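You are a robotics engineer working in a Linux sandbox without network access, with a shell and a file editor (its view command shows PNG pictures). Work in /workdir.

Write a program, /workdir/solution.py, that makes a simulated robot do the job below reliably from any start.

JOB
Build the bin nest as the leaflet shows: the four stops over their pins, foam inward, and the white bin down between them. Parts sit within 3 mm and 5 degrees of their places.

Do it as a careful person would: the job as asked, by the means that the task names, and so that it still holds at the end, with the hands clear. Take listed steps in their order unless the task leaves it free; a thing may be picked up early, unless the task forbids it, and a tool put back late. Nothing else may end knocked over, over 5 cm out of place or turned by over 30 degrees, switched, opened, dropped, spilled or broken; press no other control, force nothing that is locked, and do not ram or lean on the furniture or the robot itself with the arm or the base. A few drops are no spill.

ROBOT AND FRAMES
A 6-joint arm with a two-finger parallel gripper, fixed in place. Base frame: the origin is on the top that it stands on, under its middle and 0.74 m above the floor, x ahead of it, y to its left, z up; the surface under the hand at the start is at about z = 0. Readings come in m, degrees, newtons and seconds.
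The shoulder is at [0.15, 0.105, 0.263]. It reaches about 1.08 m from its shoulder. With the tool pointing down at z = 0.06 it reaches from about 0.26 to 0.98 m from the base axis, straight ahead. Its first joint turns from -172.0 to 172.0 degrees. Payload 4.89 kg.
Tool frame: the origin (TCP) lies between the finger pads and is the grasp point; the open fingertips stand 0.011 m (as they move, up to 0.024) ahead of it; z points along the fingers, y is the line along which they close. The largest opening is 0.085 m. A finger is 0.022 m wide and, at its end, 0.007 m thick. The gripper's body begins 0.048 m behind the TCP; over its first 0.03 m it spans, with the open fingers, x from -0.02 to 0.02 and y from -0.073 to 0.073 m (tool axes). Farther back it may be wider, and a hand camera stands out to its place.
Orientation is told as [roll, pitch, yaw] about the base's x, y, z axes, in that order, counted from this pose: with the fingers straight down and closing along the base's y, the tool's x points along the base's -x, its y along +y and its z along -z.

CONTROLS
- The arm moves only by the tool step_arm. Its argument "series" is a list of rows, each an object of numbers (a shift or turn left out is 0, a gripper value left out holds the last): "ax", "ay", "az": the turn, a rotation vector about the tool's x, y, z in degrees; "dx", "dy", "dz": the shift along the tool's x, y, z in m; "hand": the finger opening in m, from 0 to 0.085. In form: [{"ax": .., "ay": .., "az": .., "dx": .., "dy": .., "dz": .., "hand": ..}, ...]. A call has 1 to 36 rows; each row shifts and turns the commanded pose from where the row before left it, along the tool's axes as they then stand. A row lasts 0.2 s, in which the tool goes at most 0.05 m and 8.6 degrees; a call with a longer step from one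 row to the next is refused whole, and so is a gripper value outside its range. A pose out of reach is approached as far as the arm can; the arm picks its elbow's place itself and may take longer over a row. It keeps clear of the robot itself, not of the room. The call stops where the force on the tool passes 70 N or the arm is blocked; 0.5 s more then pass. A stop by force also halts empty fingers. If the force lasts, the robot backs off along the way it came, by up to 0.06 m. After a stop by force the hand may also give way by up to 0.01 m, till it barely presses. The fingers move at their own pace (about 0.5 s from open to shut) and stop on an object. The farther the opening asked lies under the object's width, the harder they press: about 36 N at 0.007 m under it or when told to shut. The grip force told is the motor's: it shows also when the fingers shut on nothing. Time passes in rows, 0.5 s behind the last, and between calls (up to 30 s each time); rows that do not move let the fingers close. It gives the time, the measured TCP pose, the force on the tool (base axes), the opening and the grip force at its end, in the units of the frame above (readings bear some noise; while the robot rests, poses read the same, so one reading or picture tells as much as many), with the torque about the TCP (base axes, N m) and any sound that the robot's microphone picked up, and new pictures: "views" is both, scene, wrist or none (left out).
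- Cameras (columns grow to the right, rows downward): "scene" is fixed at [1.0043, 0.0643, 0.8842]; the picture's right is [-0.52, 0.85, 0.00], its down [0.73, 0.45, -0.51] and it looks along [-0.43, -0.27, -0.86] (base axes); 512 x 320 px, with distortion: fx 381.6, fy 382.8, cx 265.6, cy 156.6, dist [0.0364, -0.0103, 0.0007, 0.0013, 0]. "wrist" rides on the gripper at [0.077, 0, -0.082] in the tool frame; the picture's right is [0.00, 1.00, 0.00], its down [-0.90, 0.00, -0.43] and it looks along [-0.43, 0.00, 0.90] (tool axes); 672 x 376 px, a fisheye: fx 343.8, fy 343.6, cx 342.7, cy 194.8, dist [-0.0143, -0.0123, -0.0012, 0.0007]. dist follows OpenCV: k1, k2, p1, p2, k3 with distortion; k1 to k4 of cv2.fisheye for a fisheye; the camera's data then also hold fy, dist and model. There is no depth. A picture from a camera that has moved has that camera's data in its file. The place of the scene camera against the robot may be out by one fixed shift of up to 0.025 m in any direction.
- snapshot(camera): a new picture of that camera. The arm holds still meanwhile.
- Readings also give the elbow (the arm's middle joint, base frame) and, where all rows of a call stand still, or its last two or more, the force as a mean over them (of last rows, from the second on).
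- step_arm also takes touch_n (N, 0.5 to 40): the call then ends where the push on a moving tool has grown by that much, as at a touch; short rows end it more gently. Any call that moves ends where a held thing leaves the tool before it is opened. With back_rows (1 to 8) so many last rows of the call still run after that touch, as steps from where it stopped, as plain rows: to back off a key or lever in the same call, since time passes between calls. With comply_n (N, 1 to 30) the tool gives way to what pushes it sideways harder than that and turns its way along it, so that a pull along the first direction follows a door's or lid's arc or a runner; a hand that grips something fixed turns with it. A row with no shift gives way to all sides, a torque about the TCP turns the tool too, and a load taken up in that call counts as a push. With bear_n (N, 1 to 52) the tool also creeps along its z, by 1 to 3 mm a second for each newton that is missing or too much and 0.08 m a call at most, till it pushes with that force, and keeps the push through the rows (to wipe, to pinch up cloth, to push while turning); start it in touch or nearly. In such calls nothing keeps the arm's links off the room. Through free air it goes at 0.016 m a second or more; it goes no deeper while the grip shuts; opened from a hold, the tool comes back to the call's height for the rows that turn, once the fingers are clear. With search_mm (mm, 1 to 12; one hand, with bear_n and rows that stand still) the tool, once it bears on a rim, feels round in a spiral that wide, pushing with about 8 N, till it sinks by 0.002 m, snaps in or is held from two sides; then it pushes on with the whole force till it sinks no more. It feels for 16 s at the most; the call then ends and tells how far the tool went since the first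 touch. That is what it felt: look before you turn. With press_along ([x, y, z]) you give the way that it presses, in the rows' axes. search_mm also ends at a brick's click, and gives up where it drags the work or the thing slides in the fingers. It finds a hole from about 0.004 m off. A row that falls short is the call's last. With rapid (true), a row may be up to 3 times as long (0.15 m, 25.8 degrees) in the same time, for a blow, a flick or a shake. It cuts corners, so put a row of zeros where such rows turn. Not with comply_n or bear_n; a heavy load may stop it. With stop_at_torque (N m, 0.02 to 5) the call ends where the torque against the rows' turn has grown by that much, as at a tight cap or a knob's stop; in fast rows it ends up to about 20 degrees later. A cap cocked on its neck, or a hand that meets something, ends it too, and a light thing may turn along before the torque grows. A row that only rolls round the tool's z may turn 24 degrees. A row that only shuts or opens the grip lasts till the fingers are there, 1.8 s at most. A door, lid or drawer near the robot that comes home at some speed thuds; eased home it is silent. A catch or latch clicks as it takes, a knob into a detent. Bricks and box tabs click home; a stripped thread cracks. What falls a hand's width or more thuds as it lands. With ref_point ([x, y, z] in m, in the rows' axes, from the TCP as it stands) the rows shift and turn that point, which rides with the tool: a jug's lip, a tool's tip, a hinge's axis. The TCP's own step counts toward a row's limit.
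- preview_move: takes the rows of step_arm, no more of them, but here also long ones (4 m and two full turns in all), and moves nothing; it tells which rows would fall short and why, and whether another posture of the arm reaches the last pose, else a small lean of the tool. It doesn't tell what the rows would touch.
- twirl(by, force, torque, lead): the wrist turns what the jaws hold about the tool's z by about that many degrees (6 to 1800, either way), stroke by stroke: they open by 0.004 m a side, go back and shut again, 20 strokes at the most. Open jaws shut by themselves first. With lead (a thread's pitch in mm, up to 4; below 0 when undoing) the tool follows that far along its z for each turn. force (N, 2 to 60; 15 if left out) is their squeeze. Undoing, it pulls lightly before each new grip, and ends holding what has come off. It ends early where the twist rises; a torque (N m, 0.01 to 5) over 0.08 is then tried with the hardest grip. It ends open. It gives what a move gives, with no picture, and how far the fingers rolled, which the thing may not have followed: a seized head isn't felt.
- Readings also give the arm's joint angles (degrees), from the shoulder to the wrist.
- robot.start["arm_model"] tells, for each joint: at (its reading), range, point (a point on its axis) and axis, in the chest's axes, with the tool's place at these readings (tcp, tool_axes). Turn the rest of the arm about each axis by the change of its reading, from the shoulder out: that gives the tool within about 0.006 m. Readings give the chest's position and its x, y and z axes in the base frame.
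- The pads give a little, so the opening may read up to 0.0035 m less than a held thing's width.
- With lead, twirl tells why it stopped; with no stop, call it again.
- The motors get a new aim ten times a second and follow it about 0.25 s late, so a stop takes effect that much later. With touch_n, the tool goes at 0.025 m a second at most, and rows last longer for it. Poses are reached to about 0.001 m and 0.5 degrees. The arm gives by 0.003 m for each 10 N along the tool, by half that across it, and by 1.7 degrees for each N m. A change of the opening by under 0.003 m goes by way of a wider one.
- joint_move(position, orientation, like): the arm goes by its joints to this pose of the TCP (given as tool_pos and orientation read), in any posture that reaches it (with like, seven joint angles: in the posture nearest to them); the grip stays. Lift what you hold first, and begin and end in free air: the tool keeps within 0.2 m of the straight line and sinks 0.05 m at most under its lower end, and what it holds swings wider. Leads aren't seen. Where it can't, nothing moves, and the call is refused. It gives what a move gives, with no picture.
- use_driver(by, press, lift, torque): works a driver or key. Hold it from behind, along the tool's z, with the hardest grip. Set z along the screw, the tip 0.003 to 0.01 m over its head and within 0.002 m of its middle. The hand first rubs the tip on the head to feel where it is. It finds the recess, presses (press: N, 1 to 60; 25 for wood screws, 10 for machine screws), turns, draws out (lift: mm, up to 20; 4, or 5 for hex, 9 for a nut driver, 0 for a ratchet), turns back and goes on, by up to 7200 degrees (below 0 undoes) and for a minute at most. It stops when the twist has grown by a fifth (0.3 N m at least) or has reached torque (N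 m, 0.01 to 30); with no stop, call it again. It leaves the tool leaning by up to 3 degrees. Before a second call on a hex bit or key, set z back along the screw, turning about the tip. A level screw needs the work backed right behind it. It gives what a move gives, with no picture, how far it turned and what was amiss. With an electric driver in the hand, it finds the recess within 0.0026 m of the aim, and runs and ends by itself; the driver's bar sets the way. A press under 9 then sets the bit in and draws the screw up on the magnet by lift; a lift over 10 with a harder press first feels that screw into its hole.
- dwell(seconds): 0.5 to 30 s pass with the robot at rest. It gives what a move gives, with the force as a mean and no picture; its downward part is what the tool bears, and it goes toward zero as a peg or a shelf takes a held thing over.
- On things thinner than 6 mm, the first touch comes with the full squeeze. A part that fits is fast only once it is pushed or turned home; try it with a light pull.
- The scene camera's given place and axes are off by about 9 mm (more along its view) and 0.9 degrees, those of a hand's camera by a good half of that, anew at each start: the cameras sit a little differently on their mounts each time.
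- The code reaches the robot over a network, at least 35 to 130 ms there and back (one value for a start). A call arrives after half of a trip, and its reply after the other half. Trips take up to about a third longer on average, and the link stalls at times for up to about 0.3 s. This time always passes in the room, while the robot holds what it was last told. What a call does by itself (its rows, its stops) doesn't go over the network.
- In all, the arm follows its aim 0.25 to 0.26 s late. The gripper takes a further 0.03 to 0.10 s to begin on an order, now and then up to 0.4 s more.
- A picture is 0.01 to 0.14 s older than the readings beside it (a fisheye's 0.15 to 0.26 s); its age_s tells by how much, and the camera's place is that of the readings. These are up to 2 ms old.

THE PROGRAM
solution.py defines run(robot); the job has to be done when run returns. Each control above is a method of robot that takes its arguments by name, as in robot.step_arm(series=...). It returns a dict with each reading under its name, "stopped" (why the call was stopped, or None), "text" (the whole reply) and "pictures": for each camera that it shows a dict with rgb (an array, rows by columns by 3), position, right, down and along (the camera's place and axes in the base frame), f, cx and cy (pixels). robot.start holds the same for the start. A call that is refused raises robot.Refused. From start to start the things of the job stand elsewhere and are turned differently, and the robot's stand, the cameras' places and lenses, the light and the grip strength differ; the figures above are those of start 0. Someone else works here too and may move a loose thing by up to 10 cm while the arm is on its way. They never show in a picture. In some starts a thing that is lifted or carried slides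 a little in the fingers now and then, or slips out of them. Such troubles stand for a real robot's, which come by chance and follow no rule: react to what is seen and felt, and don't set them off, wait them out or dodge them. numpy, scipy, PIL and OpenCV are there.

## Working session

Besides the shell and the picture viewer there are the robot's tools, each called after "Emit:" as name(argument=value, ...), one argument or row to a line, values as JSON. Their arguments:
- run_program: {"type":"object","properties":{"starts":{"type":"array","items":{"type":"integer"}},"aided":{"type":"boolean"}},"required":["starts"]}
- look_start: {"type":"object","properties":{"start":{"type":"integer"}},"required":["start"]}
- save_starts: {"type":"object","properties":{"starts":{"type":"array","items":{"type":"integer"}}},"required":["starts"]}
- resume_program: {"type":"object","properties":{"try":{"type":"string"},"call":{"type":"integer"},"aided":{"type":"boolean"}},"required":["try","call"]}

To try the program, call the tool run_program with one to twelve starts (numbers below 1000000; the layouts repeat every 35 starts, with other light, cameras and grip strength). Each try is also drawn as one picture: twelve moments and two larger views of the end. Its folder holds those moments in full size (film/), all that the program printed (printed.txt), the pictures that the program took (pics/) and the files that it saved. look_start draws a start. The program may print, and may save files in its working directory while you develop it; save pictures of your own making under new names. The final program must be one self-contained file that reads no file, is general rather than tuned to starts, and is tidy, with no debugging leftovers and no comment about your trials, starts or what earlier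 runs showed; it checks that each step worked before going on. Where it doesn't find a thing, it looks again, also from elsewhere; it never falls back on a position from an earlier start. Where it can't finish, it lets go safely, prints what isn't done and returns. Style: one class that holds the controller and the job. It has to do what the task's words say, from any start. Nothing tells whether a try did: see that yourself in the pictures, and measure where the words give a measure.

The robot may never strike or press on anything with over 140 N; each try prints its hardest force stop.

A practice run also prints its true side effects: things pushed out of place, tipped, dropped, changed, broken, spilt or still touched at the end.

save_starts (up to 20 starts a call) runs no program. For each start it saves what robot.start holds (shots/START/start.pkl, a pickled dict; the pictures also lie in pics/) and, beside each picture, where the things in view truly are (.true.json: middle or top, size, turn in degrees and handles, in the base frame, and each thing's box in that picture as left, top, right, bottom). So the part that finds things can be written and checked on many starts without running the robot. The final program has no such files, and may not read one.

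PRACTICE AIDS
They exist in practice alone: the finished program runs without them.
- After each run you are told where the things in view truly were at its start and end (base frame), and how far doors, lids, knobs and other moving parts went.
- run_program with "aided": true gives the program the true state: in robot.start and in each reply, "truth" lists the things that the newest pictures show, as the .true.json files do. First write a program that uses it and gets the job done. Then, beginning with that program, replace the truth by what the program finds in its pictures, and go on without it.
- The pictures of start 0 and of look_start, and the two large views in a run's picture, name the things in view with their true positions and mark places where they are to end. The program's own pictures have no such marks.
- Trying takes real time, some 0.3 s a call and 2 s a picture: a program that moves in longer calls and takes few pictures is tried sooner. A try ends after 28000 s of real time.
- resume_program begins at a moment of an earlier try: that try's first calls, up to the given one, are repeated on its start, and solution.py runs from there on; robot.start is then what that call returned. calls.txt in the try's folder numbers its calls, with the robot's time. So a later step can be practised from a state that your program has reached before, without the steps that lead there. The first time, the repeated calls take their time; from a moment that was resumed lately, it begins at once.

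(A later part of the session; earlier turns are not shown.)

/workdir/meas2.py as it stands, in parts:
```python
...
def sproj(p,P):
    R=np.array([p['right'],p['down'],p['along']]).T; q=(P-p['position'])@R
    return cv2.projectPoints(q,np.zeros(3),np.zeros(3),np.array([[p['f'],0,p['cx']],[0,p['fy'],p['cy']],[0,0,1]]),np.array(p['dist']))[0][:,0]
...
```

View /workdir/pics/x.png

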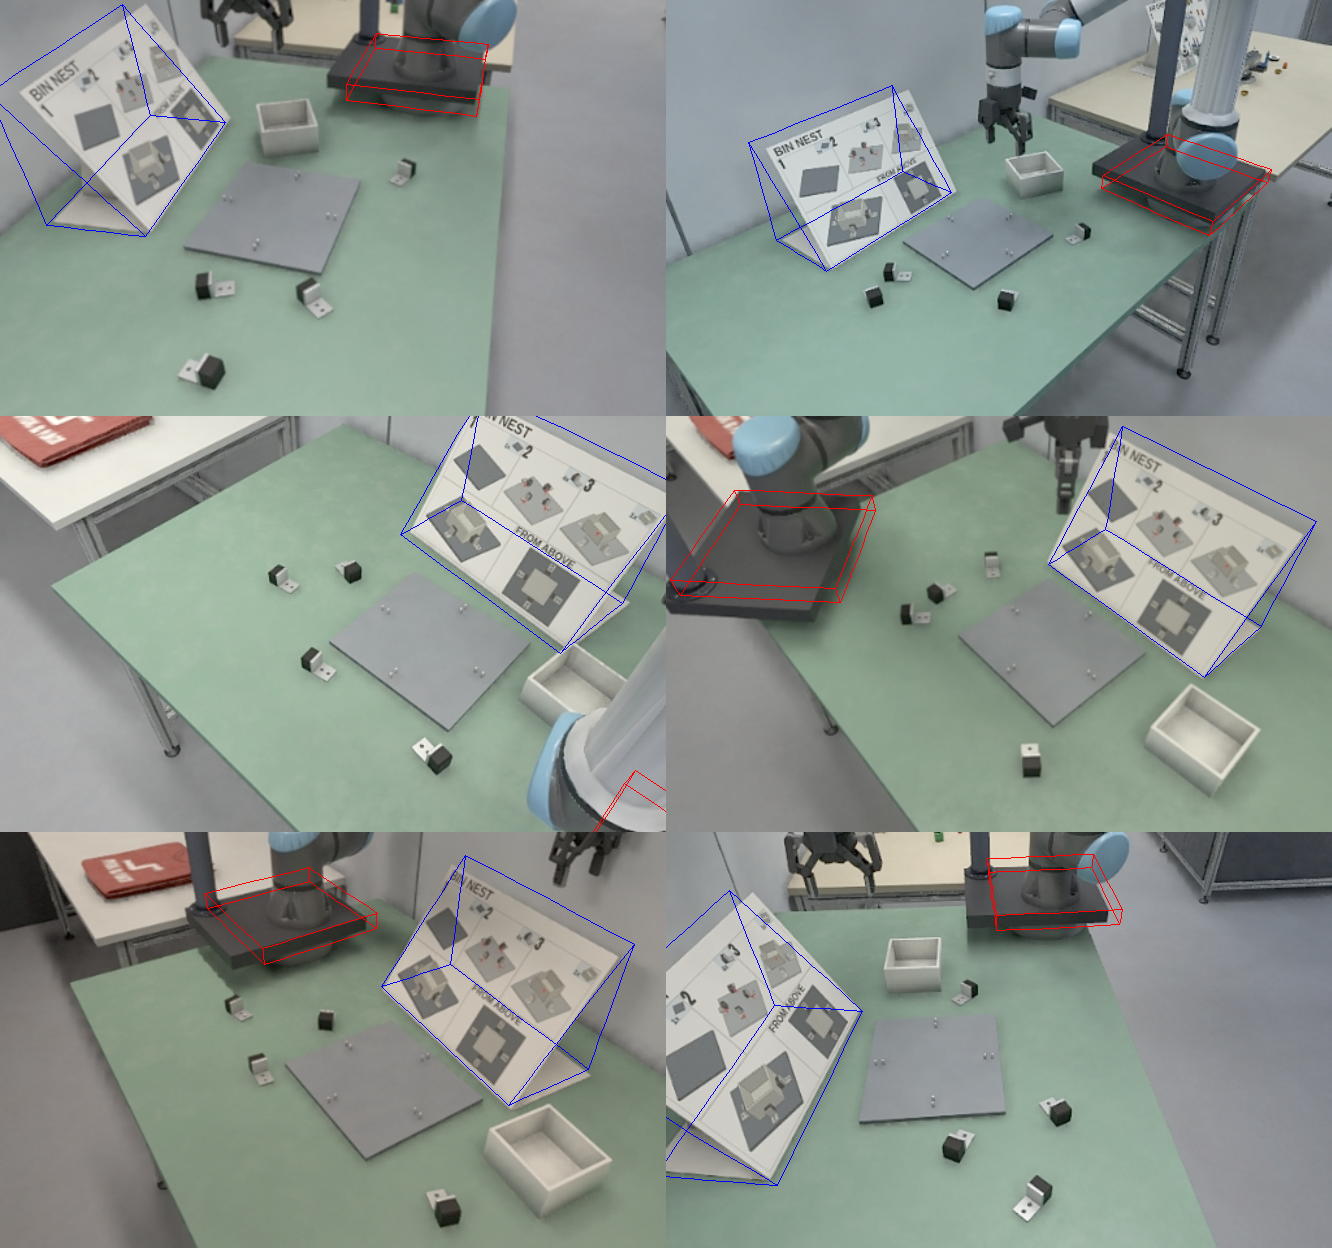

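```bash
mkdir -p /workdir/src; cd /workdir; cat > src/a_geometry.py <<'E'
"""Builds the bin nest: four padded stops over their pins, foam inward, then the bin between them.

Lengths are in metres and angles in degrees. A pose is a 4 x 4 matrix in the base frame unless
its name says otherwise. Things are found by fitting their known shapes to the pictures.
"""

from itertools import product
from types import SimpleNamespace

import cv2
import numpy as np
from numpy.linalg import inv, norm
from scipy.optimize import least_squares
from scipy.spatial.transform import Rotation


# ---------------------------------------------------------------- poses

def shift(x=0.0, y=0.0, z=0.0):
    pose = np.eye(4)
    pose[:3, 3] = x, y, z
    return pose


def turn(x=0.0, y=0.0, z=0.0):
    """The pose that turns by this rotation vector."""
    pose = np.eye(4)
    pose[:3, :3] = cv2.Rodrigues(np.radians([x, y, z]))[0]
    return pose


def turn_of(pose):
    return Rotation.from_matrix(pose[:3, :3]).as_rotvec(degrees=True)


def about(point, rotation):
    """The rotation, carried out about this point."""
    return shift(*point) @ rotation @ shift(*-np.asarray(point))


def placed(pose, points):
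    return points @ pose[:3, :3].T + pose[:3, 3]


def gap(a, b):
    """The distance and the angle between two poses."""
    return norm(a[:3, 3] - b[:3, 3]), norm(turn_of(inv(a) @ b))


def heading(vector):
    return np.degrees(np.arctan2(vector[1], vector[0]))


def wrapped(angle):
    return (angle + 180) % 360 - 180


def ramp(value, low, high):
    return np.clip((value - low) / (high - low), 0, 1)


def line(start, goal, stride, swing):
    """Poses from start (left out) to goal, at most stride and swing apart."""
    move, rotation = goal[:3, 3] - start[:3, 3], turn_of(inv(start) @ goal)
    count = int(max(1, np.ceil(norm(move) / stride), np.ceil(norm(rotation) / swing)))
    return [shift(*move * t) @ start @ turn(*rotation * t) for t in np.arange(1, count + 1) / count]


FINGERS_DOWN = np.diag([-1.0, 1.0, -1.0, 1.0])


# ---------------------------------------------------------------- shapes

def prism(profile, y0, y1):
    """A convex solid with this x-z profile: its bounding planes (normal, offset) and corners."""
    profile = np.array(profile, float)
    planes = [[0, -1, 0, -y0], [0, 1, 0, y1]]
    for a, b in zip(profile, np.roll(profile, -1, axis=0)):
        normal = np.array([b[1] - a[1], a[0] - b[0]]) / norm(b - a)
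        normal *= np.sign(normal @ (a - profile.mean(0)))
        planes.append([normal[0], 0, normal[1], normal @ a])
    corners = [[x, y, z] for x, z in profile for y in (y0, y1)]
    return SimpleNamespace(planes=np.array(planes), corners=np.array(corners))


def box(x0, x1, y0, y1, z0, z1):
    return prism([(x0, z0), (x1, z0), (x1, z1), (x0, z1)], min(y0, y1), max(y0, y1))


def placed_solids(pose, solids):
    out = []
    for solid in solids:
        normals = solid.planes[:, :3] @ pose[:3, :3].T
        planes = np.c_[normals, solid.planes[:, 3] + normals @ pose[:3, 3]]
        out.append(SimpleNamespace(planes=planes, corners=placed(pose, solid.corners)))
    return out


def distance(points, solids):
    """A lower bound of each point's distance from the solids; negative inside."""
    out = np.full(points.shape[:-1], np.inf)
    for solid in solids:
        out = np.minimum(out, (points @ solid.planes[:, :3].T - solid.planes[:, 3]).max(-1))
    return out


def hidden(points, eye, solids):
    """Which of the points the solids hide from the eye."""
    out = np.zeros(len(points), bool)
    for solid in solids:
        normals, offsets = solid.planes[:, :3], solid.planes[:, 3] - 0.0003
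        rate = (eye - points) @ normals.T
        cut = (offsets - points @ normals.T) / np.where(abs(rate) < 1e-12, 1e-12, rate)
        enter = np.where(rate <= -1e-12, cut, 0).max(1)
        leave = np.where(rate > -1e-12, cut, 1).min(1)
        out |= np.maximum(enter, 0) < np.minimum(leave, 1)
    return out


def loop(corners):
    return list(zip(corners, corners[1:] + corners[:1]))


def rectangle(length, width, z):
    return loop([(a * length / 2, b * width / 2, z) for a, b in ((1, 1), (-1, 1), (-1, -1), (1, -1))])


def circle(x, z, radius):
    angles = np.arange(10) * np.pi / 5
    return loop([(x + radius * np.cos(a), radius * np.sin(a), z) for a in angles])


def wire(profile, width):
    """The edges of an x-z profile drawn out along y."""
    near, far = ([(x, y, z) for x, z in profile] for y in (-width / 2, width / 2))
    return loop(near) + loop(far) + list(zip(near, far))


def along_edges(edges, spacing):
    """Points along the edges, and the edges' directions there."""
    points, directions = [], []
    for a, b in np.array(edges):
        count = max(1, round(norm(b - a) / spacing))
        points += [a + (b - a) * (i + 0.5) / count for i in range(count)]
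        directions += [(b - a) / norm(b - a)] * count
    return np.array(points), np.array(directions)


def grid(xs, ys, zs):
    return np.array(list(product(xs, ys, zs)), float)


def shape(solids, edges, spacing, **colours):
    """A thing as it is seen (edges, and points of known colour) and as it takes up room."""
    points, directions = along_edges(edges, spacing)
    corners = np.vstack([solid.corners for solid in solids])
    return SimpleNamespace(solids=solids, points=points, directions=directions, colours=colours,
                           hull=np.vstack([corners, points[::2]]))


# The stop stands on z = 0 with its foot toward +x and its foam toward -x.
STOP_WIDTH = 0.0284
STOP_HOLES = np.array([[0.0061, 0, 0], [0.0201, 0, 0]])
FOAM_MIDDLE = np.array([-0.0179, 0, 0.016])
FOAM_PROFILE = [(-0.0286, 0.0007), (-0.0072, 0.0007), (-0.0072, 0.0312), (-0.0257, 0.0312), (-0.0286, 0.0277)]
BRACKET_PROFILE = [(-0.0072, 0), (0.0285, 0), (0.0285, 0.005), (-0.0021, 0.005), (-0.0021, 0.0333),
                   (-0.0072, 0.0333)]
ACROSS, SIDES = (-0.009, 0, 0.009), (-STOP_WIDTH / 2, STOP_WIDTH / 2)
STOP = shape(
    [prism(FOAM_PROFILE, *SIDES), box(-0.0072, -0.0021, *SIDES, 0, 0.0333), box(-0.0072, 0.0285, *SIDES, 0, 0.005)],
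    wire(FOAM_PROFILE, STOP_WIDTH) + wire(BRACKET_PROFILE, STOP_WIDTH)
    + [edge for x, z in product(STOP_HOLES[:, 0], (0, 0.005)) for edge in circle(x, z, 0.0036)],
    0.003,
    dark=np.vstack([grid((-0.023, -0.017, -0.011), ACROSS, (0.0007, 0.0312)),
                    grid((-0.023, -0.017, -0.011), SIDES, (0.006, 0.016, 0.026)),
                    grid((-0.0286,), ACROSS, (0.006, 0.015, 0.024))]),
    bare=np.vstack([grid((0.002, 0.009, 0.016, 0.024), (-0.009, 0.009), (0, 0.005)),
                    grid((-0.0046,), ACROSS, (0, 0.0333)), grid((-0.0021,), ACROSS, (0.012, 0.026))]))

# The ways in which a stop can lie, as the direction in it that then points down.
RESTS = {'upright': (0, 0, -1), 'left side': (0, 1, 0), 'right side': (0, -1, 0), 'foam': (-1, 0, 0),
         'top': (-0.113, 0, 0.994), 'ends': (0.679, 0, 0.734)}
# The rests that a quarter turn in the fingers leads to on the way to standing upright.
NEXT_REST = {'left side': 'upright', 'right side': 'upright', 'foam': 'upright', 'top': 'foam', 'ends': 'top'}

BIN_LENGTH, BIN_WIDTH, BIN_HEIGHT, BIN_WALL = 0.127, 0.120, 0.066, 0.006
BIN_RIM = along_edges(rectangle(BIN_LENGTH - BIN_WALL, BIN_WIDTH - BIN_WALL, BIN_HEIGHT), 0.02)[0]
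BIN = shape(
    [box(s * 0.0575, s * 0.0632, -0.0597, 0.0597, 0, 0.0653) for s in (-1, 1)]
    + [box(-0.0632, 0.0632, s * 0.054, s * 0.0597, 0, 0.0653) for s in (-1, 1)]
    + [box(-0.0632, 0.0632, -0.0597, 0.0597, 0, BIN_WALL)],
    rectangle(0.1264, 0.1194, 0.0653) + rectangle(0.1151, 0.1081, 0.0653) + rectangle(0.1262, 0.1194, 0.0003)
    + [((a * 0.0632, b * 0.0597, 0), (a * 0.0632, b * 0.0597, 0.0653)) for a, b in product((-1, 1), repeat=2)],
    0.006, bare=BIN_RIM)
BIN.hull = np.vstack([BIN.hull, grid(np.linspace(-0.05, 0.05, 6), np.linspace(-0.05, 0.05, 6), (0,))])

PLATE_TOP, PIN_TOP = 0.012, 0.024
# For each stop: the way in which its foot points on the plate, and how far out its inner pin stands.
PIN_PAIRS = ((0, 0.0995), (90, 0.096), (180, 0.0995), (270, 0.096))
SEATS = [turn(z=way) @ shift(x=out - STOP_HOLES[0, 0], z=PLATE_TOP) for way, out in PIN_PAIRS]
PIN_TIPS = np.vstack([placed(seat, STOP_HOLES + [0, 0, 0.0112]) for seat in SEATS])
PIN_SOLIDS = [solid for seat in SEATS
              for solid in placed_solids(seat, [box(0.003, 0.023, -0.003, 0.003, 0, PIN_TOP - PLATE_TOP)])]
PLATE = shape([box(-0.1344, 0.1344, -0.1244, 0.1244, 0, 0.0111)], rectangle(0.2688, 0.2488, 0.0111), 0.008)


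def on_leaflet(x, z):
    """The point of the leaflet's slanting face at this x and height."""
    return x, -0.0985 + 0.585 * z, z


LEAFLET = shape(
    placed_solids(turn(z=90), [prism([(-0.0985, 0), (0.1, 0), (0.1, 0.265), (0.0566, 0.265)], -0.211, 0.211)]),
    loop([on_leaflet(x, z) for x, z in ((-0.211, 0.0045), (0.211, 0.0045), (0.211, 0.265), (-0.211, 0.265))]), 0.012)

# What a coarse search expects around each thing: (colour, weight, points that all lie at one height).
PLATE_PROBES = [('grey', 1, grid(np.linspace(-0.11, 0.11, 3), np.linspace(-0.1, 0.1, 3), (PLATE_TOP,))),
                ('grey', 1, along_edges(rectangle(0.25, 0.23, PLATE_TOP), 0.04)[0]),
                ('green', 2, along_edges(rectangle(0.30, 0.28, 0.004), 0.04)[0])]
BIN_PROBES = [('white', 2, BIN_RIM), ('bare', 1, grid((-0.04, 0, 0.04), (-0.04, 0, 0.04), (BIN_HEIGHT,))),
              ('dull', 2, along_edges(rectangle(0.145, 0.138, BIN_HEIGHT), 0.024)[0]),
              ('green', 1, along_edges(rectangle(0.2, 0.2, 0.04), 0.04)[0])]
LEAFLET_PROBES = [
    (colour, weight, np.array([on_leaflet(x, z) for x in xs])) for colour, weight, xs, z in
    [('white', 3, np.linspace(-0.19, 0.19, 9), 0.014), ('dull', 3, np.linspace(-0.19, 0.19, 9), -0.012),
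     ('white', 2, np.linspace(-0.19, 0.19, 9), 0.252), ('dull', 2, np.linspace(-0.19, 0.19, 9), 0.282)]
    + [(colour, 1, (-x, x), z) for colour, x in (('white', 0.198), ('dull', 0.228)) for z in (0.05, 0.12, 0.19)]]

ROBOT_STAND = box(-0.22, 0.165, -0.21, 0.15, 0, 0.105)


def fingertip(opening):
    """How far the fingertips stand ahead of the TCP."""
    return 0.024 - 0.013 * (opening / 0.085) ** 2.4


def finger_solids(opening):
    """The fingers and their links in the tool frame, as they stand in the hand camera's view."""
    inner, tip = opening / 2, fingertip(opening)
    parts = ((0.012, 0.0085, 0.001, -0.045), (0.013, 0.019, -0.013, -0.045), (0.021, 0.03, -0.036, -0.08),
             (0.015, 0.058, -0.044, -0.08))
    return [box(-half, half, side * (inner - 0.0005), side * (inner + out), tip + back, tip + front)
            for half, out, front, back in parts for side in (-1, 1)]


def hand_balls(opening):
    """Balls (x, y, z, radius) in the tool frame that enclose the fingers, the hand and the wrist."""
    inner, tip = opening / 2, fingertip(opening)
    both = np.array([-1, 1])
    groups = [(grid((-0.0075, 0, 0.0075), both * (inner + 0.0037), tip - np.arange(0.0035, 0.04, 0.007)), 0.004),
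              (grid((-0.006, 0.006), both * (inner + 0.010), tip - np.array([0.022, 0.032])), 0.007),
              (grid((-0.01, 0.01), both * (inner + 0.013), [tip - 0.047]), 0.012),
              (grid((0,), both * min(inner + 0.036, 0.058), (-0.045, -0.066)), 0.016),
              (grid((0,), both * 0.026, (-0.066,)), 0.022),
              (grid((0,), (0,), (-0.09, -0.115, -0.145, -0.175)), 0.042),
              (grid((0,), (0,), (-0.21, -0.245, -0.27)), 0.06),
              (grid((0.055, 0.082), (0,), (-0.09,)), 0.022),
              (grid((-0.045,), (0,), (-0.085, -0.105)), 0.022)]
    return np.vstack([np.c_[centres, np.full(len(centres), radius)] for centres, radius in groups])


def rest_pose(rest):
    """The pose of a stop that lies in this way on z = 0, with its foam above the origin."""
    pose = np.eye(4)
    pose[:3, :3] = Rotation.align_vectors([[0, 0, -1]], [RESTS[rest]])[0].as_matrix()
    x, y, _ = placed(pose, FOAM_MIDDLE)
    return shift(-x, -y, -placed(pose, STOP.hull)[:, 2].min()) @ pose


def rest_of(pose):
    """The rest that a stop's pose comes nearest to."""
    return max(RESTS, key=lambda rest: -pose[2, :3] @ RESTS[rest])

E
cat > src/b_vision.py <<'E'

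# ---------------------------------------------------------------- pictures

def camera_pose(picture):
    pose = shift(*picture['position'])
    axes = np.array([picture['right'], picture['down'], picture['along']]).T
    pose[:3, :3] = Rotation.from_matrix(axes).as_matrix()
    return pose


def make_view(picture, pose, fingers=()):
    """A picture taken from this camera pose, with maps of its colours and of where it is usable."""
    view = SimpleNamespace(pose=pose, focal=np.array([picture['f'], picture.get('fy', picture['f'])]),
                           centre=np.array([picture['cx'], picture['cy']]),
                           dist=np.array(picture.get('dist', np.zeros(5)), float),
                           fisheye=picture.get('model') == 'fisheye', edge_maps=None)
    rgb = cv2.GaussianBlur(np.asarray(picture['rgb'], np.float32), (0, 0), 0.7)
    view.tone, view.light = np.sqrt(rgb + 8), rgb.mean(2)

    rows, columns = np.indices(view.light.shape)
    usable = np.zeros(view.light.shape, np.uint8)
    usable[3:-3, 3:-3] = 1
    if view.fisheye:
        usable[np.hypot(columns - view.centre[0], rows - view.centre[1]) > 0.95 * view.focal[0]] = 0
    for solid in fingers:
        cv2.fillConvexPoly(usable, cv2.convexHull(project(view, solid.corners).astype(np.int32)), 0)
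    view.usable = usable.astype(np.float32)

    soft = cv2.GaussianBlur(rgb, (0, 0), 0.8)
    greenness = (soft[..., 1] - (soft[..., 0] + soft[..., 2]) / 2) / (soft.sum(2) + 30)
    bench = (greenness > 0.05) & (usable > 0)
    if bench.mean() > 0.02:
        typical, level = np.median(greenness[bench]), np.percentile(view.light[bench], 60)
    else:
        typical, level = 0.08, np.median(view.light)
    view.level = view.light / max(level, 1)
    green = ramp(greenness / typical, 0.4, 0.7) * ramp(view.level, 0.25, 0.4)
    dark = 1 - ramp(view.level, 0.36, 0.52)
    bare = (1 - green) * (1 - dark)
    white = bare * ramp(view.level, 1.1, 1.35)
    view.maps = dict(green=green, dark=dark, bare=bare, white=white, dull=1 - white,
                     grey=bare * (1 - ramp(view.level, 1.35, 1.6)))
    view.grain = np.median(norm(np.diff(view.tone, axis=1), axis=2))
    return view


def project(view, points):
    local = (points - view.pose[:3, 3]) @ view.pose[:3, :3]
    k = view.dist
    if view.fisheye:
        radius = np.hypot(local[..., 0], local[..., 1]) + 1e-12
        angle = np.minimum(np.arctan2(radius, local[..., 2]), 1.6)
        bent = angle * np.polyval([k[3], k[2], k[1], k[0], 1], angle * angle)
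        flat = local[..., :2] * (bent / radius)[..., None]
    else:
        x, y = np.moveaxis(np.clip(local[..., :2] / np.maximum(local[..., 2:], 1e-6), -1.2, 1.2), -1, 0)
        square = x * x + y * y
        scale = np.polyval([k[4], k[1], k[0], 1], square)
        flat = np.stack([x * scale + 2 * k[2] * x * y + k[3] * (square + 2 * x * x),
                         y * scale + 2 * k[3] * x * y + k[2] * (square + 2 * y * y)], -1)
    return flat * view.focal + view.centre


def ground(view, pixels, z):
    """Where the rays through these pixels of the hand camera come down to this height."""
    flat = (np.asarray(pixels, float) - view.centre) / view.focal
    bent = norm(flat, axis=-1, keepdims=True) + 1e-12
    angle = bent
    for _ in range(5):
        angle = bent / np.polyval([*view.dist[3::-1], 1], angle * angle)
    rays = np.concatenate([flat / bent * np.sin(angle), np.cos(angle)], -1) @ view.pose[:3, :3].T
    return view.pose[:3, 3] + rays * (z - view.pose[2, 3]) / np.minimum(rays[..., 2:], -0.01)


def sample(image, pixels):
    """The image's values at these pixels; 0 outside."""
    flat = pixels.reshape(-1, pixels.shape[-2], 2).astype(np.float32)
    if not flat.size:
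        return np.zeros(pixels.shape[:-1] + image.shape[2:])
    values = cv2.remap(image.astype(np.float32, copy=False), flat, None, cv2.INTER_LINEAR)
    return values.reshape(pixels.shape[:-1] + image.shape[2:])


def in_view(view, points, solids=()):
    return (sample(view.usable, project(view, points)) > 0.99) & ~hidden(points, view.pose[:3, 3], solids)


def scan(views, probes, middle, span, cell, yaws):
    """Searches a square of the bench for the probes' colours. Gives the best pose and its score (at most 1)."""
    pad = int(max(norm(points[:, :2], axis=1).max() for _, _, points in probes) / cell) + 2
    half = int(span / cell)
    steps = np.arange(-half - pad, half + pad + 1) * cell
    xs, ys = np.meshgrid(middle[0] + steps, middle[1] + steps, indexing='ij')
    layers = []
    for colour, weight, points in probes:
        total, seen = 0, 0
        for view in views:
            pixels = project(view, np.stack([xs, ys, np.full_like(xs, points[0, 2])], -1))
            usable = sample(view.usable, pixels)
            total, seen = total + usable * (2 * sample(view.maps[colour], pixels) - 1), seen + usable
        layers.append(total / np.maximum(seen, 1) * weight / len(points))
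    best, size = (None, -np.inf), 2 * half + 1
    for yaw in yaws:
        score = np.zeros((size, size), np.float32)
        for layer, (_, _, points) in zip(layers, probes):
            for i, j in np.round(placed(turn(z=yaw), points)[:, :2] / cell).astype(int) + pad:
                score += layer[i:i + size, j:j + size]
        score = cv2.GaussianBlur(score, (3, 3), 0.6)
        i, j = np.unravel_index(score.argmax(), score.shape)
        if score[i, j] > best[1]:
            best = shift(xs[i + pad, j + pad], ys[i + pad, j + pad]) @ turn(z=yaw), score[i, j]
    return best[0], best[1] / sum(weight for _, weight, _ in probes)


def pixel_rates(view, points):
    """The points' pixels, and how these move with a shift of the points (points x 2 x 3)."""
    pixels = project(view, points[:, None] + np.vstack([np.zeros(3), 1e-4 * np.eye(3)]))
    return pixels[:, 0], (pixels[:, 1:] - pixels[:, :1]).transpose(0, 2, 1) / 1e-4


def trace(view, thing, pose):
    """The thing's edge points that the view shows: their places, pixels, pixel rates and normals."""
    points = placed(pose, thing.points)
    shown = ~hidden(thing.points, placed(inv(pose), view.pose[:3, 3]), thing.solids)
    shown &= sample(view.usable, project(view, points)) > 0.99
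    pixels, rates = pixel_rates(view, points[shown])
    runs = np.einsum('nij,nj->ni', rates, thing.directions[shown] @ pose[:3, :3].T)
    lengths = norm(runs, axis=1)
    keep = lengths > 0.35 * norm(rates[:, 0], axis=1)
    normals = np.c_[-runs[:, 1], runs[:, 0]] / np.maximum(lengths, 1e-9)[:, None]
    return points[shown][keep], pixels[keep], rates[keep], normals[keep]


def edge_strength(view, slope):
    return ramp(slope, 0.04 + 1.5 * view.grain, 0.22 + 3 * view.grain)


def edge_offsets(view, pixels, normals, reach):
    """How far along its normal the likeliest edge lies from each pixel, and how clear it is (0 to 1)."""
    steps = np.arange(-reach - 1, reach + 1.01, 0.25)
    sideways = np.c_[normals[:, 1], -normals[:, 0]]
    profiles = sum(sample(view.tone, (pixels + side * sideways)[:, None] + normals[:, None] * steps[:, None])
                   for side in (-1, 0, 1)) / 3
    slopes = norm(profiles[:, 6:] - profiles[:, :-6], axis=2) / 1.5
    steps = steps[4:-4]
    before, here, after = slopes[:, :-2], slopes[:, 1:-1], slopes[:, 2:]
    peaks = np.where((here >= before) & (here > after), np.sqrt(here) * np.exp(-1.2 * (steps / reach) ** 2), 0)
    at = np.arange(len(pixels)), peaks.argmax(1)
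    fraction = (before[at] - after[at]) / np.minimum(before[at] - 2 * here[at] + after[at], -1e-9) / 2
    offsets = steps[at[1]] + 0.25 * np.clip(fraction, -1, 1)
    return offsets, edge_strength(view, here[at]) * (peaks[at] > 0)


def refine(views, thing, pose, leeway, axes=np.eye(3), pivot=np.zeros(3), reaches=(6, 4, 3, 2, 1.5, 1.5)):
    """Fits a pose to the pictures' edges.

    leeway: the likely error along (m) and about (degrees) the three axes; pivot is in the thing's frame.
    """
    spread = np.r_[leeway[:3], np.radians(leeway[3:])]
    moved = np.zeros(6)
    for reach in reaches:
        centre, rows, misses, strengths = placed(pose, pivot), [], [], []
        for view in views:
            points, pixels, rates, normals = trace(view, thing, pose)
            if len(points):
                offsets, strength = edge_offsets(view, pixels, normals, reach)
                pull = np.einsum('ni,nij->nj', normals, rates)
                rows.append(np.c_[pull @ axes, np.cross(points - centre, pull) @ axes] * spread)
                misses.append(offsets)
                strengths.append(strength)
        if not rows:
            break
        rows, misses, strengths = np.vstack(rows), np.concatenate(misses), np.concatenate(strengths)
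        step = np.zeros(6)
        for _ in range(4):
            weights = strengths / (1 + ((misses - rows @ step) / (0.35 * reach)) ** 2) / reach ** 2
            step = np.linalg.solve(rows.T * weights @ rows + np.eye(6), rows.T * weights @ misses - moved)
        moved += step
        step = step * spread
        pose = shift(*axes @ step[:3]) @ about(centre, turn(*np.degrees(axes @ step[3:]))) @ pose
    return pose


def colour_scores(view, thing, pose, offsets):
    """How well the thing's colours show (0 to 1) when its pose is shifted by each offset."""
    scores, eye = [], placed(inv(pose), view.pose[:3, 3])
    for colour, points in thing.colours.items():
        pixels, rates = pixel_rates(view, placed(pose, points[~hidden(points, eye, thing.solids)]))
        pixels = pixels + np.einsum('nij,mj->mni', rates, offsets)
        usable = sample(view.usable, pixels)
        scores.append(((sample(view.maps[colour], pixels) * usable).sum(1) + 0.5) / (usable.sum(1) + 1))
    return np.mean(scores, axis=0) if scores else np.ones(len(offsets))


def quality(views, thing, pose):
    """How well the pictures bear a pose out, from 0 to 1."""
    matched, shown = 0.0, 10.0
    for view in views:
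        _, pixels, _, normals = trace(view, thing, pose)
        if len(pixels):
            offsets, strength = edge_offsets(view, pixels, normals, 2.5)
            colours = colour_scores(view, thing, pose, np.zeros((1, 3)))[0]
            matched += colours * (strength * np.exp(-(offsets / 1.2) ** 2)).sum()
            shown += len(pixels)
    return matched / shown


def edge_maps(view):
    """For eight directions, a map of how near a clear edge across that direction is."""
    if view.edge_maps is None:
        dx, dy = (cv2.Sobel(view.tone, cv2.CV_32F, *order) / 8 for order in ((1, 0), (0, 1)))
        total, maps = np.sqrt((dx * dx + dy * dy).sum(2)), []
        for angle in np.arange(8) * np.pi / 8:
            c, s = float(np.cos(angle)), float(np.sin(angle))
            slope = norm(c * dx + s * dy, axis=2)
            beside = [cv2.warpAffine(slope, np.array([[1, 0, k * c], [0, 1, k * s]]), slope.shape[::-1])
                      for k in (-1, 1)]
            edges = edge_strength(view, slope) * (slope > 0.92 * total) * (slope >= np.maximum(*beside))
            edges = cv2.dilate((edges * view.usable).astype(np.float32), np.ones((3, 3), np.uint8))
            maps.append(np.minimum(1.3 * cv2.GaussianBlur(edges, (0, 0), 1.3), 1))
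        view.edge_maps = np.array(maps)
    return view.edge_maps


def shortlist(view, thing, poses, offsets, count):
    """Tries each pose at each offset against one picture, and gives the most promising ones."""
    maps, found = edge_maps(view), []
    for pose in poses:
        _, pixels, rates, normals = trace(view, thing, pose)
        ways = np.round(np.arctan2(normals[:, 1], normals[:, 0]) * 8 / np.pi).astype(int) % 8
        columns, rows = np.round(pixels.T[..., None] + rates.transpose(1, 0, 2) @ offsets.T).astype(int)
        edges = maps[ways[:, None], rows.clip(0, maps.shape[1] - 1), columns.clip(0, maps.shape[2] - 1)]
        scores = edges.sum(0) / (len(ways) + 20) * colour_scores(view, thing, pose, offsets)
        found.append((scores.max(), shift(*offsets[scores.argmax()]) @ pose))
    return [pose for _, pose in sorted(found, key=lambda entry: -entry[0])[:count]]


def best_of(views, thing, poses, leeway, **options):
    """Refines each pose, and gives the best one with its quality."""
    fits = [refine(views, thing, pose, leeway, **options) for pose in poses]
    return max(((pose, quality(views, thing, pose)) for pose in fits), key=lambda fit: fit[1])


LYING_FLAT = (0.01, 0.01, 0.0007, 1, 1, 10)
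LYING_ANYHOW = (0.01, 0.01, 0.008, 12, 12, 12)


def foam_spots(view):
    """The places (at a standing stop's foam height) of dark patches that are about as large as its foam."""
    spots = []
    for threshold in (0.42, 0.32, 0.22, 0.52):
        mask = ((view.level < threshold) & (view.usable > 0)).astype(np.uint8)
        mask = cv2.morphologyEx(mask, cv2.MORPH_OPEN, np.ones((5, 5), np.uint8))
        _, _, stats, middles = cv2.connectedComponentsWithStats(mask)
        for (_, _, width, height, area), middle in zip(stats[1:], middles[1:]):
            spot = ground(view, middle, FOAM_MIDDLE[2])
            pixel = norm(spot - view.pose[:3, 3]) / view.focal[0]
            fits = 2.2e-4 < area * pixel ** 2 < 2e-3 and max(width, height) * pixel < 0.062
            if fits and all(norm(spot - other) > 0.014 for other in spots):
                spots.append(spot)
    return spots


def fit_stop(view, spot, floor):
    """Finds how a stop lies whose foam shows at this spot, on a floor at this height."""
    pixel, poses = project(view, spot), []
    for rest in RESTS:
        pose = shift(z=floor) @ rest_pose(rest)
        x, y, _ = ground(view, pixel, placed(pose, FOAM_MIDDLE)[2])
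        poses += [shift(x, y) @ turn(z=yaw) @ pose for yaw in range(0, 360, 10)]
    steps = np.arange(-0.009, 0.0091, 0.0015)
    poses = shortlist(view, STOP, poses, grid(steps, steps, (0,)), 8)
    fit = best_of([view], STOP, poses, LYING_FLAT, pivot=FOAM_MIDDLE, reaches=(4, 3, 2, 1.5))
    leaning = best_of([view], STOP, poses, LYING_ANYHOW, pivot=FOAM_MIDDLE, reaches=(7, 6, 5, 4, 3, 2, 1.5))
    return leaning if leaning[1] > fit[1] + 0.06 else fit


def fit_rectangular(views, thing, pose, leeway=LYING_FLAT):
    """Fits a nearly square thing from a coarse pose whose long side may be either one."""
    return best_of(views, thing, [pose, pose @ turn(z=90)], leeway, reaches=(12, 9, 6, 4, 3, 2, 1.5))


def pin_tip(view, pixel):
    """The middle of the bright tip of a pin near this pixel, or None."""
    column, row = np.round(pixel).astype(int)
    window = np.s_[max(row - 6, 0):row + 7, max(column - 6, 0):column + 7]
    patch = view.light[window]
    if patch.shape != (13, 13) or view.usable[window].min() < 1 or patch.max() < 1.12 * np.median(patch):
        return None
    weights = np.maximum(patch - (np.median(patch) + patch.max()) / 2, 0)
    rows, columns = np.mgrid[-6:7, -6:7]
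    return np.array([column + (weights * columns).sum() / weights.sum(), row + (weights * rows).sum() / weights.sum()])

E
cat > t_scene.py <<'E'
import pickle,json,time,sys
exec(open('src/a_geometry.py').read()+open('src/b_vision.py').read())
import glob
def truth(s):
    T={}
    for f in glob.glob(f'shots/{s}/pics/*.true.json'):
        for t in json.load(open(f))['things']: T[(t['name'],tuple(t['centre']))]=t
    return list(T.values())
def err(p,t,sym): return (np.round((p[:2,3]-t['centre'][:2])*1000).astype(int).tolist(), round(((heading(p[:3,0])-t['yaw'])+sym/2)%sym-sym/2)) if t else ('?',np.round(p[:2,3],2).tolist(),round(heading(p[:3,0])))
if __name__=='__main__':
  for s in map(int,sys.argv[1:]):
    d=pickle.load(open(f'shots/{s}/start.pkl','rb')); T={t['name']:t for t in truth(s)}
    p=d['pictures']['scene']; v=make_view(p,camera_pose(p)); t0=time.time()
    pl,sc=scan([v],PLATE_PROBES,(0.2,0),0.9,0.008,range(0,180,5))
    lf,sl=scan([v],LEAFLET_PROBES,pl[:2,3],0.55,0.008,range(0,360,4))
    bn,sb=scan([v],BIN_PROBES,pl[:2,3],0.55,0.004,range(0,90,4))
    print(s,'plate %.2f'%sc,err(pl,T.get('nest plate'),180),'leaf %.2f'%sl,err(lf,T.get('leaflet'),360),'bin %.2f'%sb,err(bn,T['empty parts bin'],90),'grain %.3f %.1fs'%(v.grain,time.time()-t0))
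E
python3 t_scene.py $(seq 0 34)
```

```text
0 plate 0.92 ([-30, -22], 0) leaf 0.64 ([-26, -38], -2) bin 0.49 ([491, -212], -37) grain 0.043 0.5s
1 plate 0.95 ([-14, 6], 0) leaf 0.78 ([-12, 5], -1) bin 0.43 ([353, -142], -20) grain 0.036 0.4s
2 plate 0.96 ([-12, 2], 0) leaf 0.82 ([-7, 9], -2) bin 0.44 ([560, -77], 30) grain 0.044 0.3s
3 plate 0.95 ([22, 18], 0) leaf 0.83 ([25, 11], 0) bin 0.55 ([21, 18], 4) grain 0.040 0.4s
4 plate 0.96 ([-6, -18], 0) leaf 0.78 ([-8, -20], -4) bin 0.33 ([115, -182], 11) grain 0.044 0.5s
5 plate 0.96 ([-12, -6], 0) leaf 0.73 ([-5, -8], -2) bin 0.58 ([-25, -15], -3) grain 0.043 0.4s
6 plate 0.96 ([-14, 14], 0) leaf 0.82 ('?', [0.61, -0.46], -176) bin 0.80 ([-12, 15], 1) grain 0.038 0.4s
7 plate 0.95 ('?', [0.55, -0.28], 0) leaf 0.82 ('?', [0.64, -0.58], 176) bin 0.60 ([3, 10], 3) grain 0.038 0.4s
8 plate 0.97 ([-14, 2], 0) leaf 0.80 ([-15, 6], 0) bin 0.55 ([-12, 7], 0) grain 0.038 0.4s
9 plate 0.92 ([-14, 18], 0) leaf 0.86 ([-16, 12], -1) bin 0.67 ([-12, 20], 3) grain 0.041 0.3s
10 plate 0.96 ([-14, -14], 0) leaf 0.83 ([-9, -13], 1) bin 0.66 ([-23, -12], 0) grain 0.041 0.4s
11 plate 0.96 ([-18, -6], 0) leaf 0.82 ([-17, -3], 0) bin 0.58 ([-14, -6], 1) grain 0.039 0.4s
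12 plate 0.96 ('?', [0.53, -0.3], 0) leaf 0.69 ('?', [0.55, -0.63], 180) bin 0.72 ([-17, -19], 0) grain 0.040 0.4s
13 plate 0.98 ('?', [0.54, -0.29], 0) leaf 0.75 ('?', [0.66, -0.6], 180) bin 0.88 ([-3, 2], 0) grain 0.043 0.4s
14 plate 0.98 ([6, 18], 0) leaf 0.54 ([11, 22], -2) bin 0.55 ([7, 20], 2) grain 0.042 0.4s
15 plate 0.98 ([14, 10], 0) leaf 0.80 ([17, 9], -2) bin 0.64 ([10, 14], 0) grain 0.036 0.4s
16 plate 0.97 ([-14, 2], 0) leaf 0.85 ('?', [0.64, -0.56], 172) bin 0.82 ([-14, 0], 3) grain 0.042 0.4s
17 plate 0.96 ([10, 2], 0) leaf 0.80 ('?', [0.66, -0.55], 176) bin 0.83 ([15, 6], -1) grain 0.042 0.4s
18 plate 0.95 ([14, 54], 0) leaf 0.84 ([17, 59], 3) bin 0.86 ([17, 41], -1) grain 0.038 0.3s
19 plate 0.95 ('?', [0.54, -0.31], 0) leaf 0.84 ('?', [0.49, -0.62], 176) bin 0.73 ([-11, -26], 0) grain 0.040 0.4s
20 plate 0.94 ([-10, 0], 0) leaf 0.82 ([-5, -7], -3) bin 0.85 ([-8, -7], -2) grain 0.044 0.4s
21 plate 0.98 ('?', [0.56, -0.19], 0) leaf 0.86 ('?', [0.52, -0.46], -176) bin 0.81 ([14, 1], -1) grain 0.042 0.3s
22 plate 0.96 ([22, -30], 0) leaf 0.81 ([20, -20], -3) bin 0.64 ([14, -29], 2) grain 0.040 0.4s
23 plate 0.94 ([-30, -32], 0) leaf 0.86 ([-30, -33], -2) bin 0.45 ([-34, -32], 2) grain 0.041 0.3s
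24 plate 0.98 ([-4, -14], 0) leaf 0.83 ([-5, -23], -3) bin 0.70 ([-8, -16], 3) grain 0.038 0.4s
25 plate 0.93 ([2, -6], 0) leaf 0.68 ([-14, -11], -1) bin 0.73 ([5, -4], 1) grain 0.040 0.3s
26 plate 0.95 ([30, -30], 0) leaf 0.73 ([30, -30], -1) bin 0.54 ([30, -35], 0) grain 0.039 0.3s
27 plate 0.96 ('?', [0.56, -0.12], 0) leaf 0.78 ([12, -6], -4) bin 0.79 ([13, -14], 4) grain 0.045 0.4s
28 plate 0.95 ([-30, -14], 0) leaf 0.80 ([-21, -25], -3) bin 0.55 ([-38, -24], 0) grain 0.038 0.4s
29 plate 0.96 ([-6, 18], 0) leaf 0.78 ('?', [0.46, -0.54], 176) bin 0.66 ([-4, 25], 2) grain 0.040 0.4s
30 plate 0.96 ([-30, -2], 0) leaf 0.73 ('?', [0.51, -0.5], -176) bin 0.74 ([-32, 1], 2) grain 0.039 0.4s
31 plate 0.87 ([22, 8], 0) leaf 0.70 ('?', [0.82, 0.04], -44) bin 0.73 ([22, 4], 0) grain 0.042 0.3s
32 plate 0.95 ([6, 0], 0) leaf 0.85 ([6, 1], 1) bin 0.84 ([7, -3], 0) grain 0.042 0.3s
33 plate 0.97 ([-6, 2], 0) leaf 0.78 ('?', [0.51, -0.62], 180) bin 0.76 ([-9, 4], 0) grain 0.042 0.4s
34 plate 0.96 ([-14, -34], 0) leaf 0.62 ('?', [0.62, -0.57], 176) bin 0.67 ([-29, -39], 2) grain 0.038 0.4s
```

```bash
cd /workdir; cat > t_wrist.py <<'E'
from t_scene import *
def toolpose(pos,o):
    T=shift(*pos); T[:3,:3]=Rotation.from_euler('xyz',o,degrees=True).as_matrix(); return T@FINGERS_DOWN
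def wview(p,pos,o,opening): return make_view(p,camera_pose(p),placed_solids(toolpose(pos,o),finger_solids(opening)))
def test(v,T,tag):
    t0=time.time(); out=[]; stops=[t for t in T if 'stop' in t['name']]; hit=set()
    for sp in foam_spots(v):
        if norm(sp[:2]-v.pose[:2,3])>0.55: continue
        pose,q=fit_stop(v,sp,0); c=placed(pose,np.array([0,0,.017]))
        i=min(range(len(stops)),key=lambda i:norm(c-stops[i]['centre'])); t=stops[i]
        if norm(c-t['centre'])<0.04: hit.add(i); out.append('%.2f d%.2f %s %d %d'%(q,norm(c-v.pose[:3,3]),rest_of(pose)[:3],norm(c-t['centre'])*1000,wrapped(heading(pose[:3,0])-t['yaw'])))
        else: out.append('FP %.2f'%q)
    for i,t in enumerate(stops):
        if i not in hit and in_view(v,np.array(t['centre'])+grid((-.02,.02),(-.02,.02),(0,))).all(): out.append('MISSED')
    b=[t for t in T if 'bin' in t['name']]
    if b:
        bn,sb=scan([v],BIN_PROBES,v.pose[:2,3],0.4,0.004,range(0,90,4)); f,q=fit_rectangular([v],BIN,bn)
        out.append('| bin vis %.1f %.2f q%.2f %s'%(in_view(v,BIN_RIM+[*b[0]['centre'][:2],0]).mean(),sb,q,err(f,b[0],180)))
    print(tag,'; '.join(out),'%.1fs'%(time.time()-t0))
if __name__=='__main__':
  for s in map(int,sys.argv[1:]):
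    d=pickle.load(open(f'shots/{s}/start.pkl','rb'))
    test(wview(d['pictures']['wrist'],d['tool_pos'],d['orientation'],d['opening']),truth(s),s)
E
python3 t_wrist.py $(seq 0 34)
python3 - <<'E'
from t_wrist import *
L=[l for l in pickle.load(open('runs/007_start0/log.pkl','rb')) if l['name']=='fing']
ims=[]
for l in L:
    v=wview(l['pic'],l['pos'],l['ori'],l['opening']); im=(255*(l['pic']['rgb'][:,:,::-1]/255)**.6).astype(np.uint8).copy()
    cv2.drawContours(im,cv2.findContours(v.usable.astype(np.uint8),cv2.RETR_LIST,1)[0],-1,(0,0,255),1); ims.append(im[200:])
cv2.imwrite('pics/x.png',np.vstack([np.hstack(ims[i:i+2]) for i in (0,2,4)]))
E
```

```text
0 0.68 d0.43 upr 11 0; 0.71 d0.50 upr 6 0; FP 0.40; FP 0.29; FP 0.26; FP 0.40; FP 0.32; | bin vis 0.0 0.37 q0.20 ([323, -157], -37) 5.7s
1 0.69 d0.45 upr 7 0; 0.49 d0.52 rig 8 0; 0.63 d0.50 upr 12 0; 0.63 d0.60 upr 15 0; FP 0.60; | bin vis 0.0 0.41 q0.26 ([168, -175], -23) 4.4s
2 0.72 d0.34 upr 7 0; 0.61 d0.49 upr 4 0; 0.69 d0.54 upr 7 5; | bin vis 0.0 0.46 q0.33 ([237, -143], 33) 2.7s
3 FP 0.22; FP 0.29; FP 0.47; FP 0.38; MISSED; | bin vis 1.0 0.65 q0.80 ([6, 4], 0) 3.8s
4 FP 0.32; 0.77 d0.51 upr 4 0; FP 0.38; | bin vis 1.0 0.66 q0.84 ([3, -4], 0) 2.8s
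5 0.70 d0.50 upr 4 0; 0.69 d0.52 upr 8 -1; FP 0.54; FP 0.30; | bin vis 0.0 0.51 q0.32 ([214, -223], 18) 3.6s
6 0.71 d0.46 upr 6 0; FP 0.30; | bin vis 0.0 0.26 q0.31 ([330, -84], -19) 2.2s
7 0.73 d0.54 upr 2 0; FP 0.34; | bin vis 1.0 0.70 q0.78 ([-3, 0], 0) 2.2s
8 FP 0.41; 0.72 d0.41 upr 6 0; FP 0.39; | bin vis 1.0 0.65 q0.42 ([3, -4], 0) 2.8s
9 0.71 d0.34 upr 5 0; 0.72 d0.48 upr 7 0; FP 0.02; MISSED; | bin vis 0.3 0.41 q0.31 ([158, -113], -90) 2.6s
10 FP 0.32; FP 0.03; 0.72 d0.47 upr 5 -1; FP 0.32; | bin vis 1.0 0.74 q0.68 ([-4, -2], -1) 3.3s
11 0.77 d0.56 upr 8 1; | bin vis 1.0 0.62 q0.77 ([-1, 6], 0) 1.1s
12 0.72 d0.38 upr 3 2; 0.50 d0.49 lef 4 -1; FP 0.36; | bin vis 0.0 0.23 q0.07 ([179, 208], 35) 2.6s
13 FP 0.12; 0.73 d0.42 upr 0 0; FP 0.14; | bin vis 0.0 0.23 q0.00 ([484, 261], -42) 2.6s
14 0.67 d0.42 upr 1 0; 0.69 d0.41 upr 2 0; 0.71 d0.48 upr 2 0; FP 0.18; | bin vis 1.0 0.72 q0.67 ([2, -5], 0) 4.1s
15 0.63 d0.51 upr 8 0; 0.71 d0.61 upr 12 -1; 0.64 d0.57 upr 10 3; FP 0.40; FP 0.28; FP 0.21; | bin vis 1.0 0.78 q0.78 ([1, -5], 1) 7.1s
16 FP 0.40; 0.74 d0.41 upr 11 1; | bin vis 0.0 0.31 q0.33 ([310, -43], -2) 2.3s
17 0.63 d0.53 top 9 -9; | bin vis 0.0 0.24 q0.19 ([390, -87], 56) 1.0s
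18 0.78 d0.31 upr 9 -1; 0.78 d0.35 upr 7 0; 0.73 d0.33 upr 8 0; FP 0.51; FP 0.31; | bin vis 0.4 0.35 q0.10 ([4, 52], -72) 5.1s
19 0.64 d0.47 top 12 -5; FP 0.39; | bin vis 0.0 0.24 q0.03 ([475, 256], -49) 2.2s
20 0.67 d0.42 upr 2 0; 0.54 d0.50 upr 2 1; FP 0.25; | bin vis 0.3 0.41 q0.24 ([-187, 421], 6) 2.9s
21 0.75 d0.41 upr 6 0; 0.71 d0.46 upr 5 0; MISSED; | bin vis 0.0 0.22 q0.01 ([498, 141], -47) 2.3s
22 FP 0.29; | bin vis 0.6 0.56 q0.79 ([2, -2], -1) 1.1s
23 0.74 d0.43 upr 5 1; 0.62 d0.65 upr 1 1; FP 0.12; FP 0.29; | bin vis 0.8 0.60 q0.63 ([5, -4], 1) 3.5s
24 0.73 d0.45 upr 6 0; FP 0.25; | bin vis 1.0 0.79 q0.59 ([-6, 0], 0) 1.8s
25 0.70 d0.42 upr 15 0; 0.37 d0.57 upr 9 3; FP 0.32; | bin vis 0.3 0.46 q0.26 ([178, -186], -12) 2.7s
26 0.78 d0.50 upr 9 0; FP 0.21; | bin vis 1.0 0.71 q0.82 ([4, -8], 0) 1.9s
27 FP 0.20; FP 0.27; MISSED; | bin vis 0.2 0.40 q0.20 ([-249, -92], -83) 2.2s
28 0.72 d0.44 upr 9 0; FP 0.30; | bin vis 1.0 0.74 q0.54 ([-9, -5], 90) 2.0s
29 0.55 d0.65 upr 3 -3; 0.56 d0.56 upr 2 0; | bin vis 0.4 0.34 q0.15 ([144, -131], 86) 1.9s
30 0.74 d0.40 upr 4 0; 0.67 d0.54 upr 7 0; 0.67 d0.55 upr 7 0; 0.64 d0.61 upr 8 4; | bin vis 0.3 0.27 q0.75 ([-2, -1], 0) 3.6s
31 0.75 d0.33 upr 3 0; 0.75 d0.43 upr 3 -1; 0.70 d0.40 upr 3 0; | bin vis 0.0 0.39 q0.23 ([-244, 396], -81) 2.7s
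32 0.66 d0.34 upr 3 0; 0.72 d0.39 upr 7 0; 0.62 d0.57 upr 10 0; 0.68 d0.36 upr 6 1; | bin vis 0.0 0.42 q0.36 ([-241, 442], 83) 3.9s
33 0.83 d0.38 upr 2 0; 0.75 d0.49 upr 6 -1; 0.77 d0.55 upr 8 0; 0.54 d0.64 upr 10 9; FP 0.43; | bin vis 0.0 0.41 q0.27 ([257, -155], -19) 4.6s
34 0.70 d0.41 upr 12 0; 0.72 d0.50 upr 9 -2; FP 0.46; | bin vis 0.0 0.21 q0.10 ([237, 152], 16) 2.6s
```

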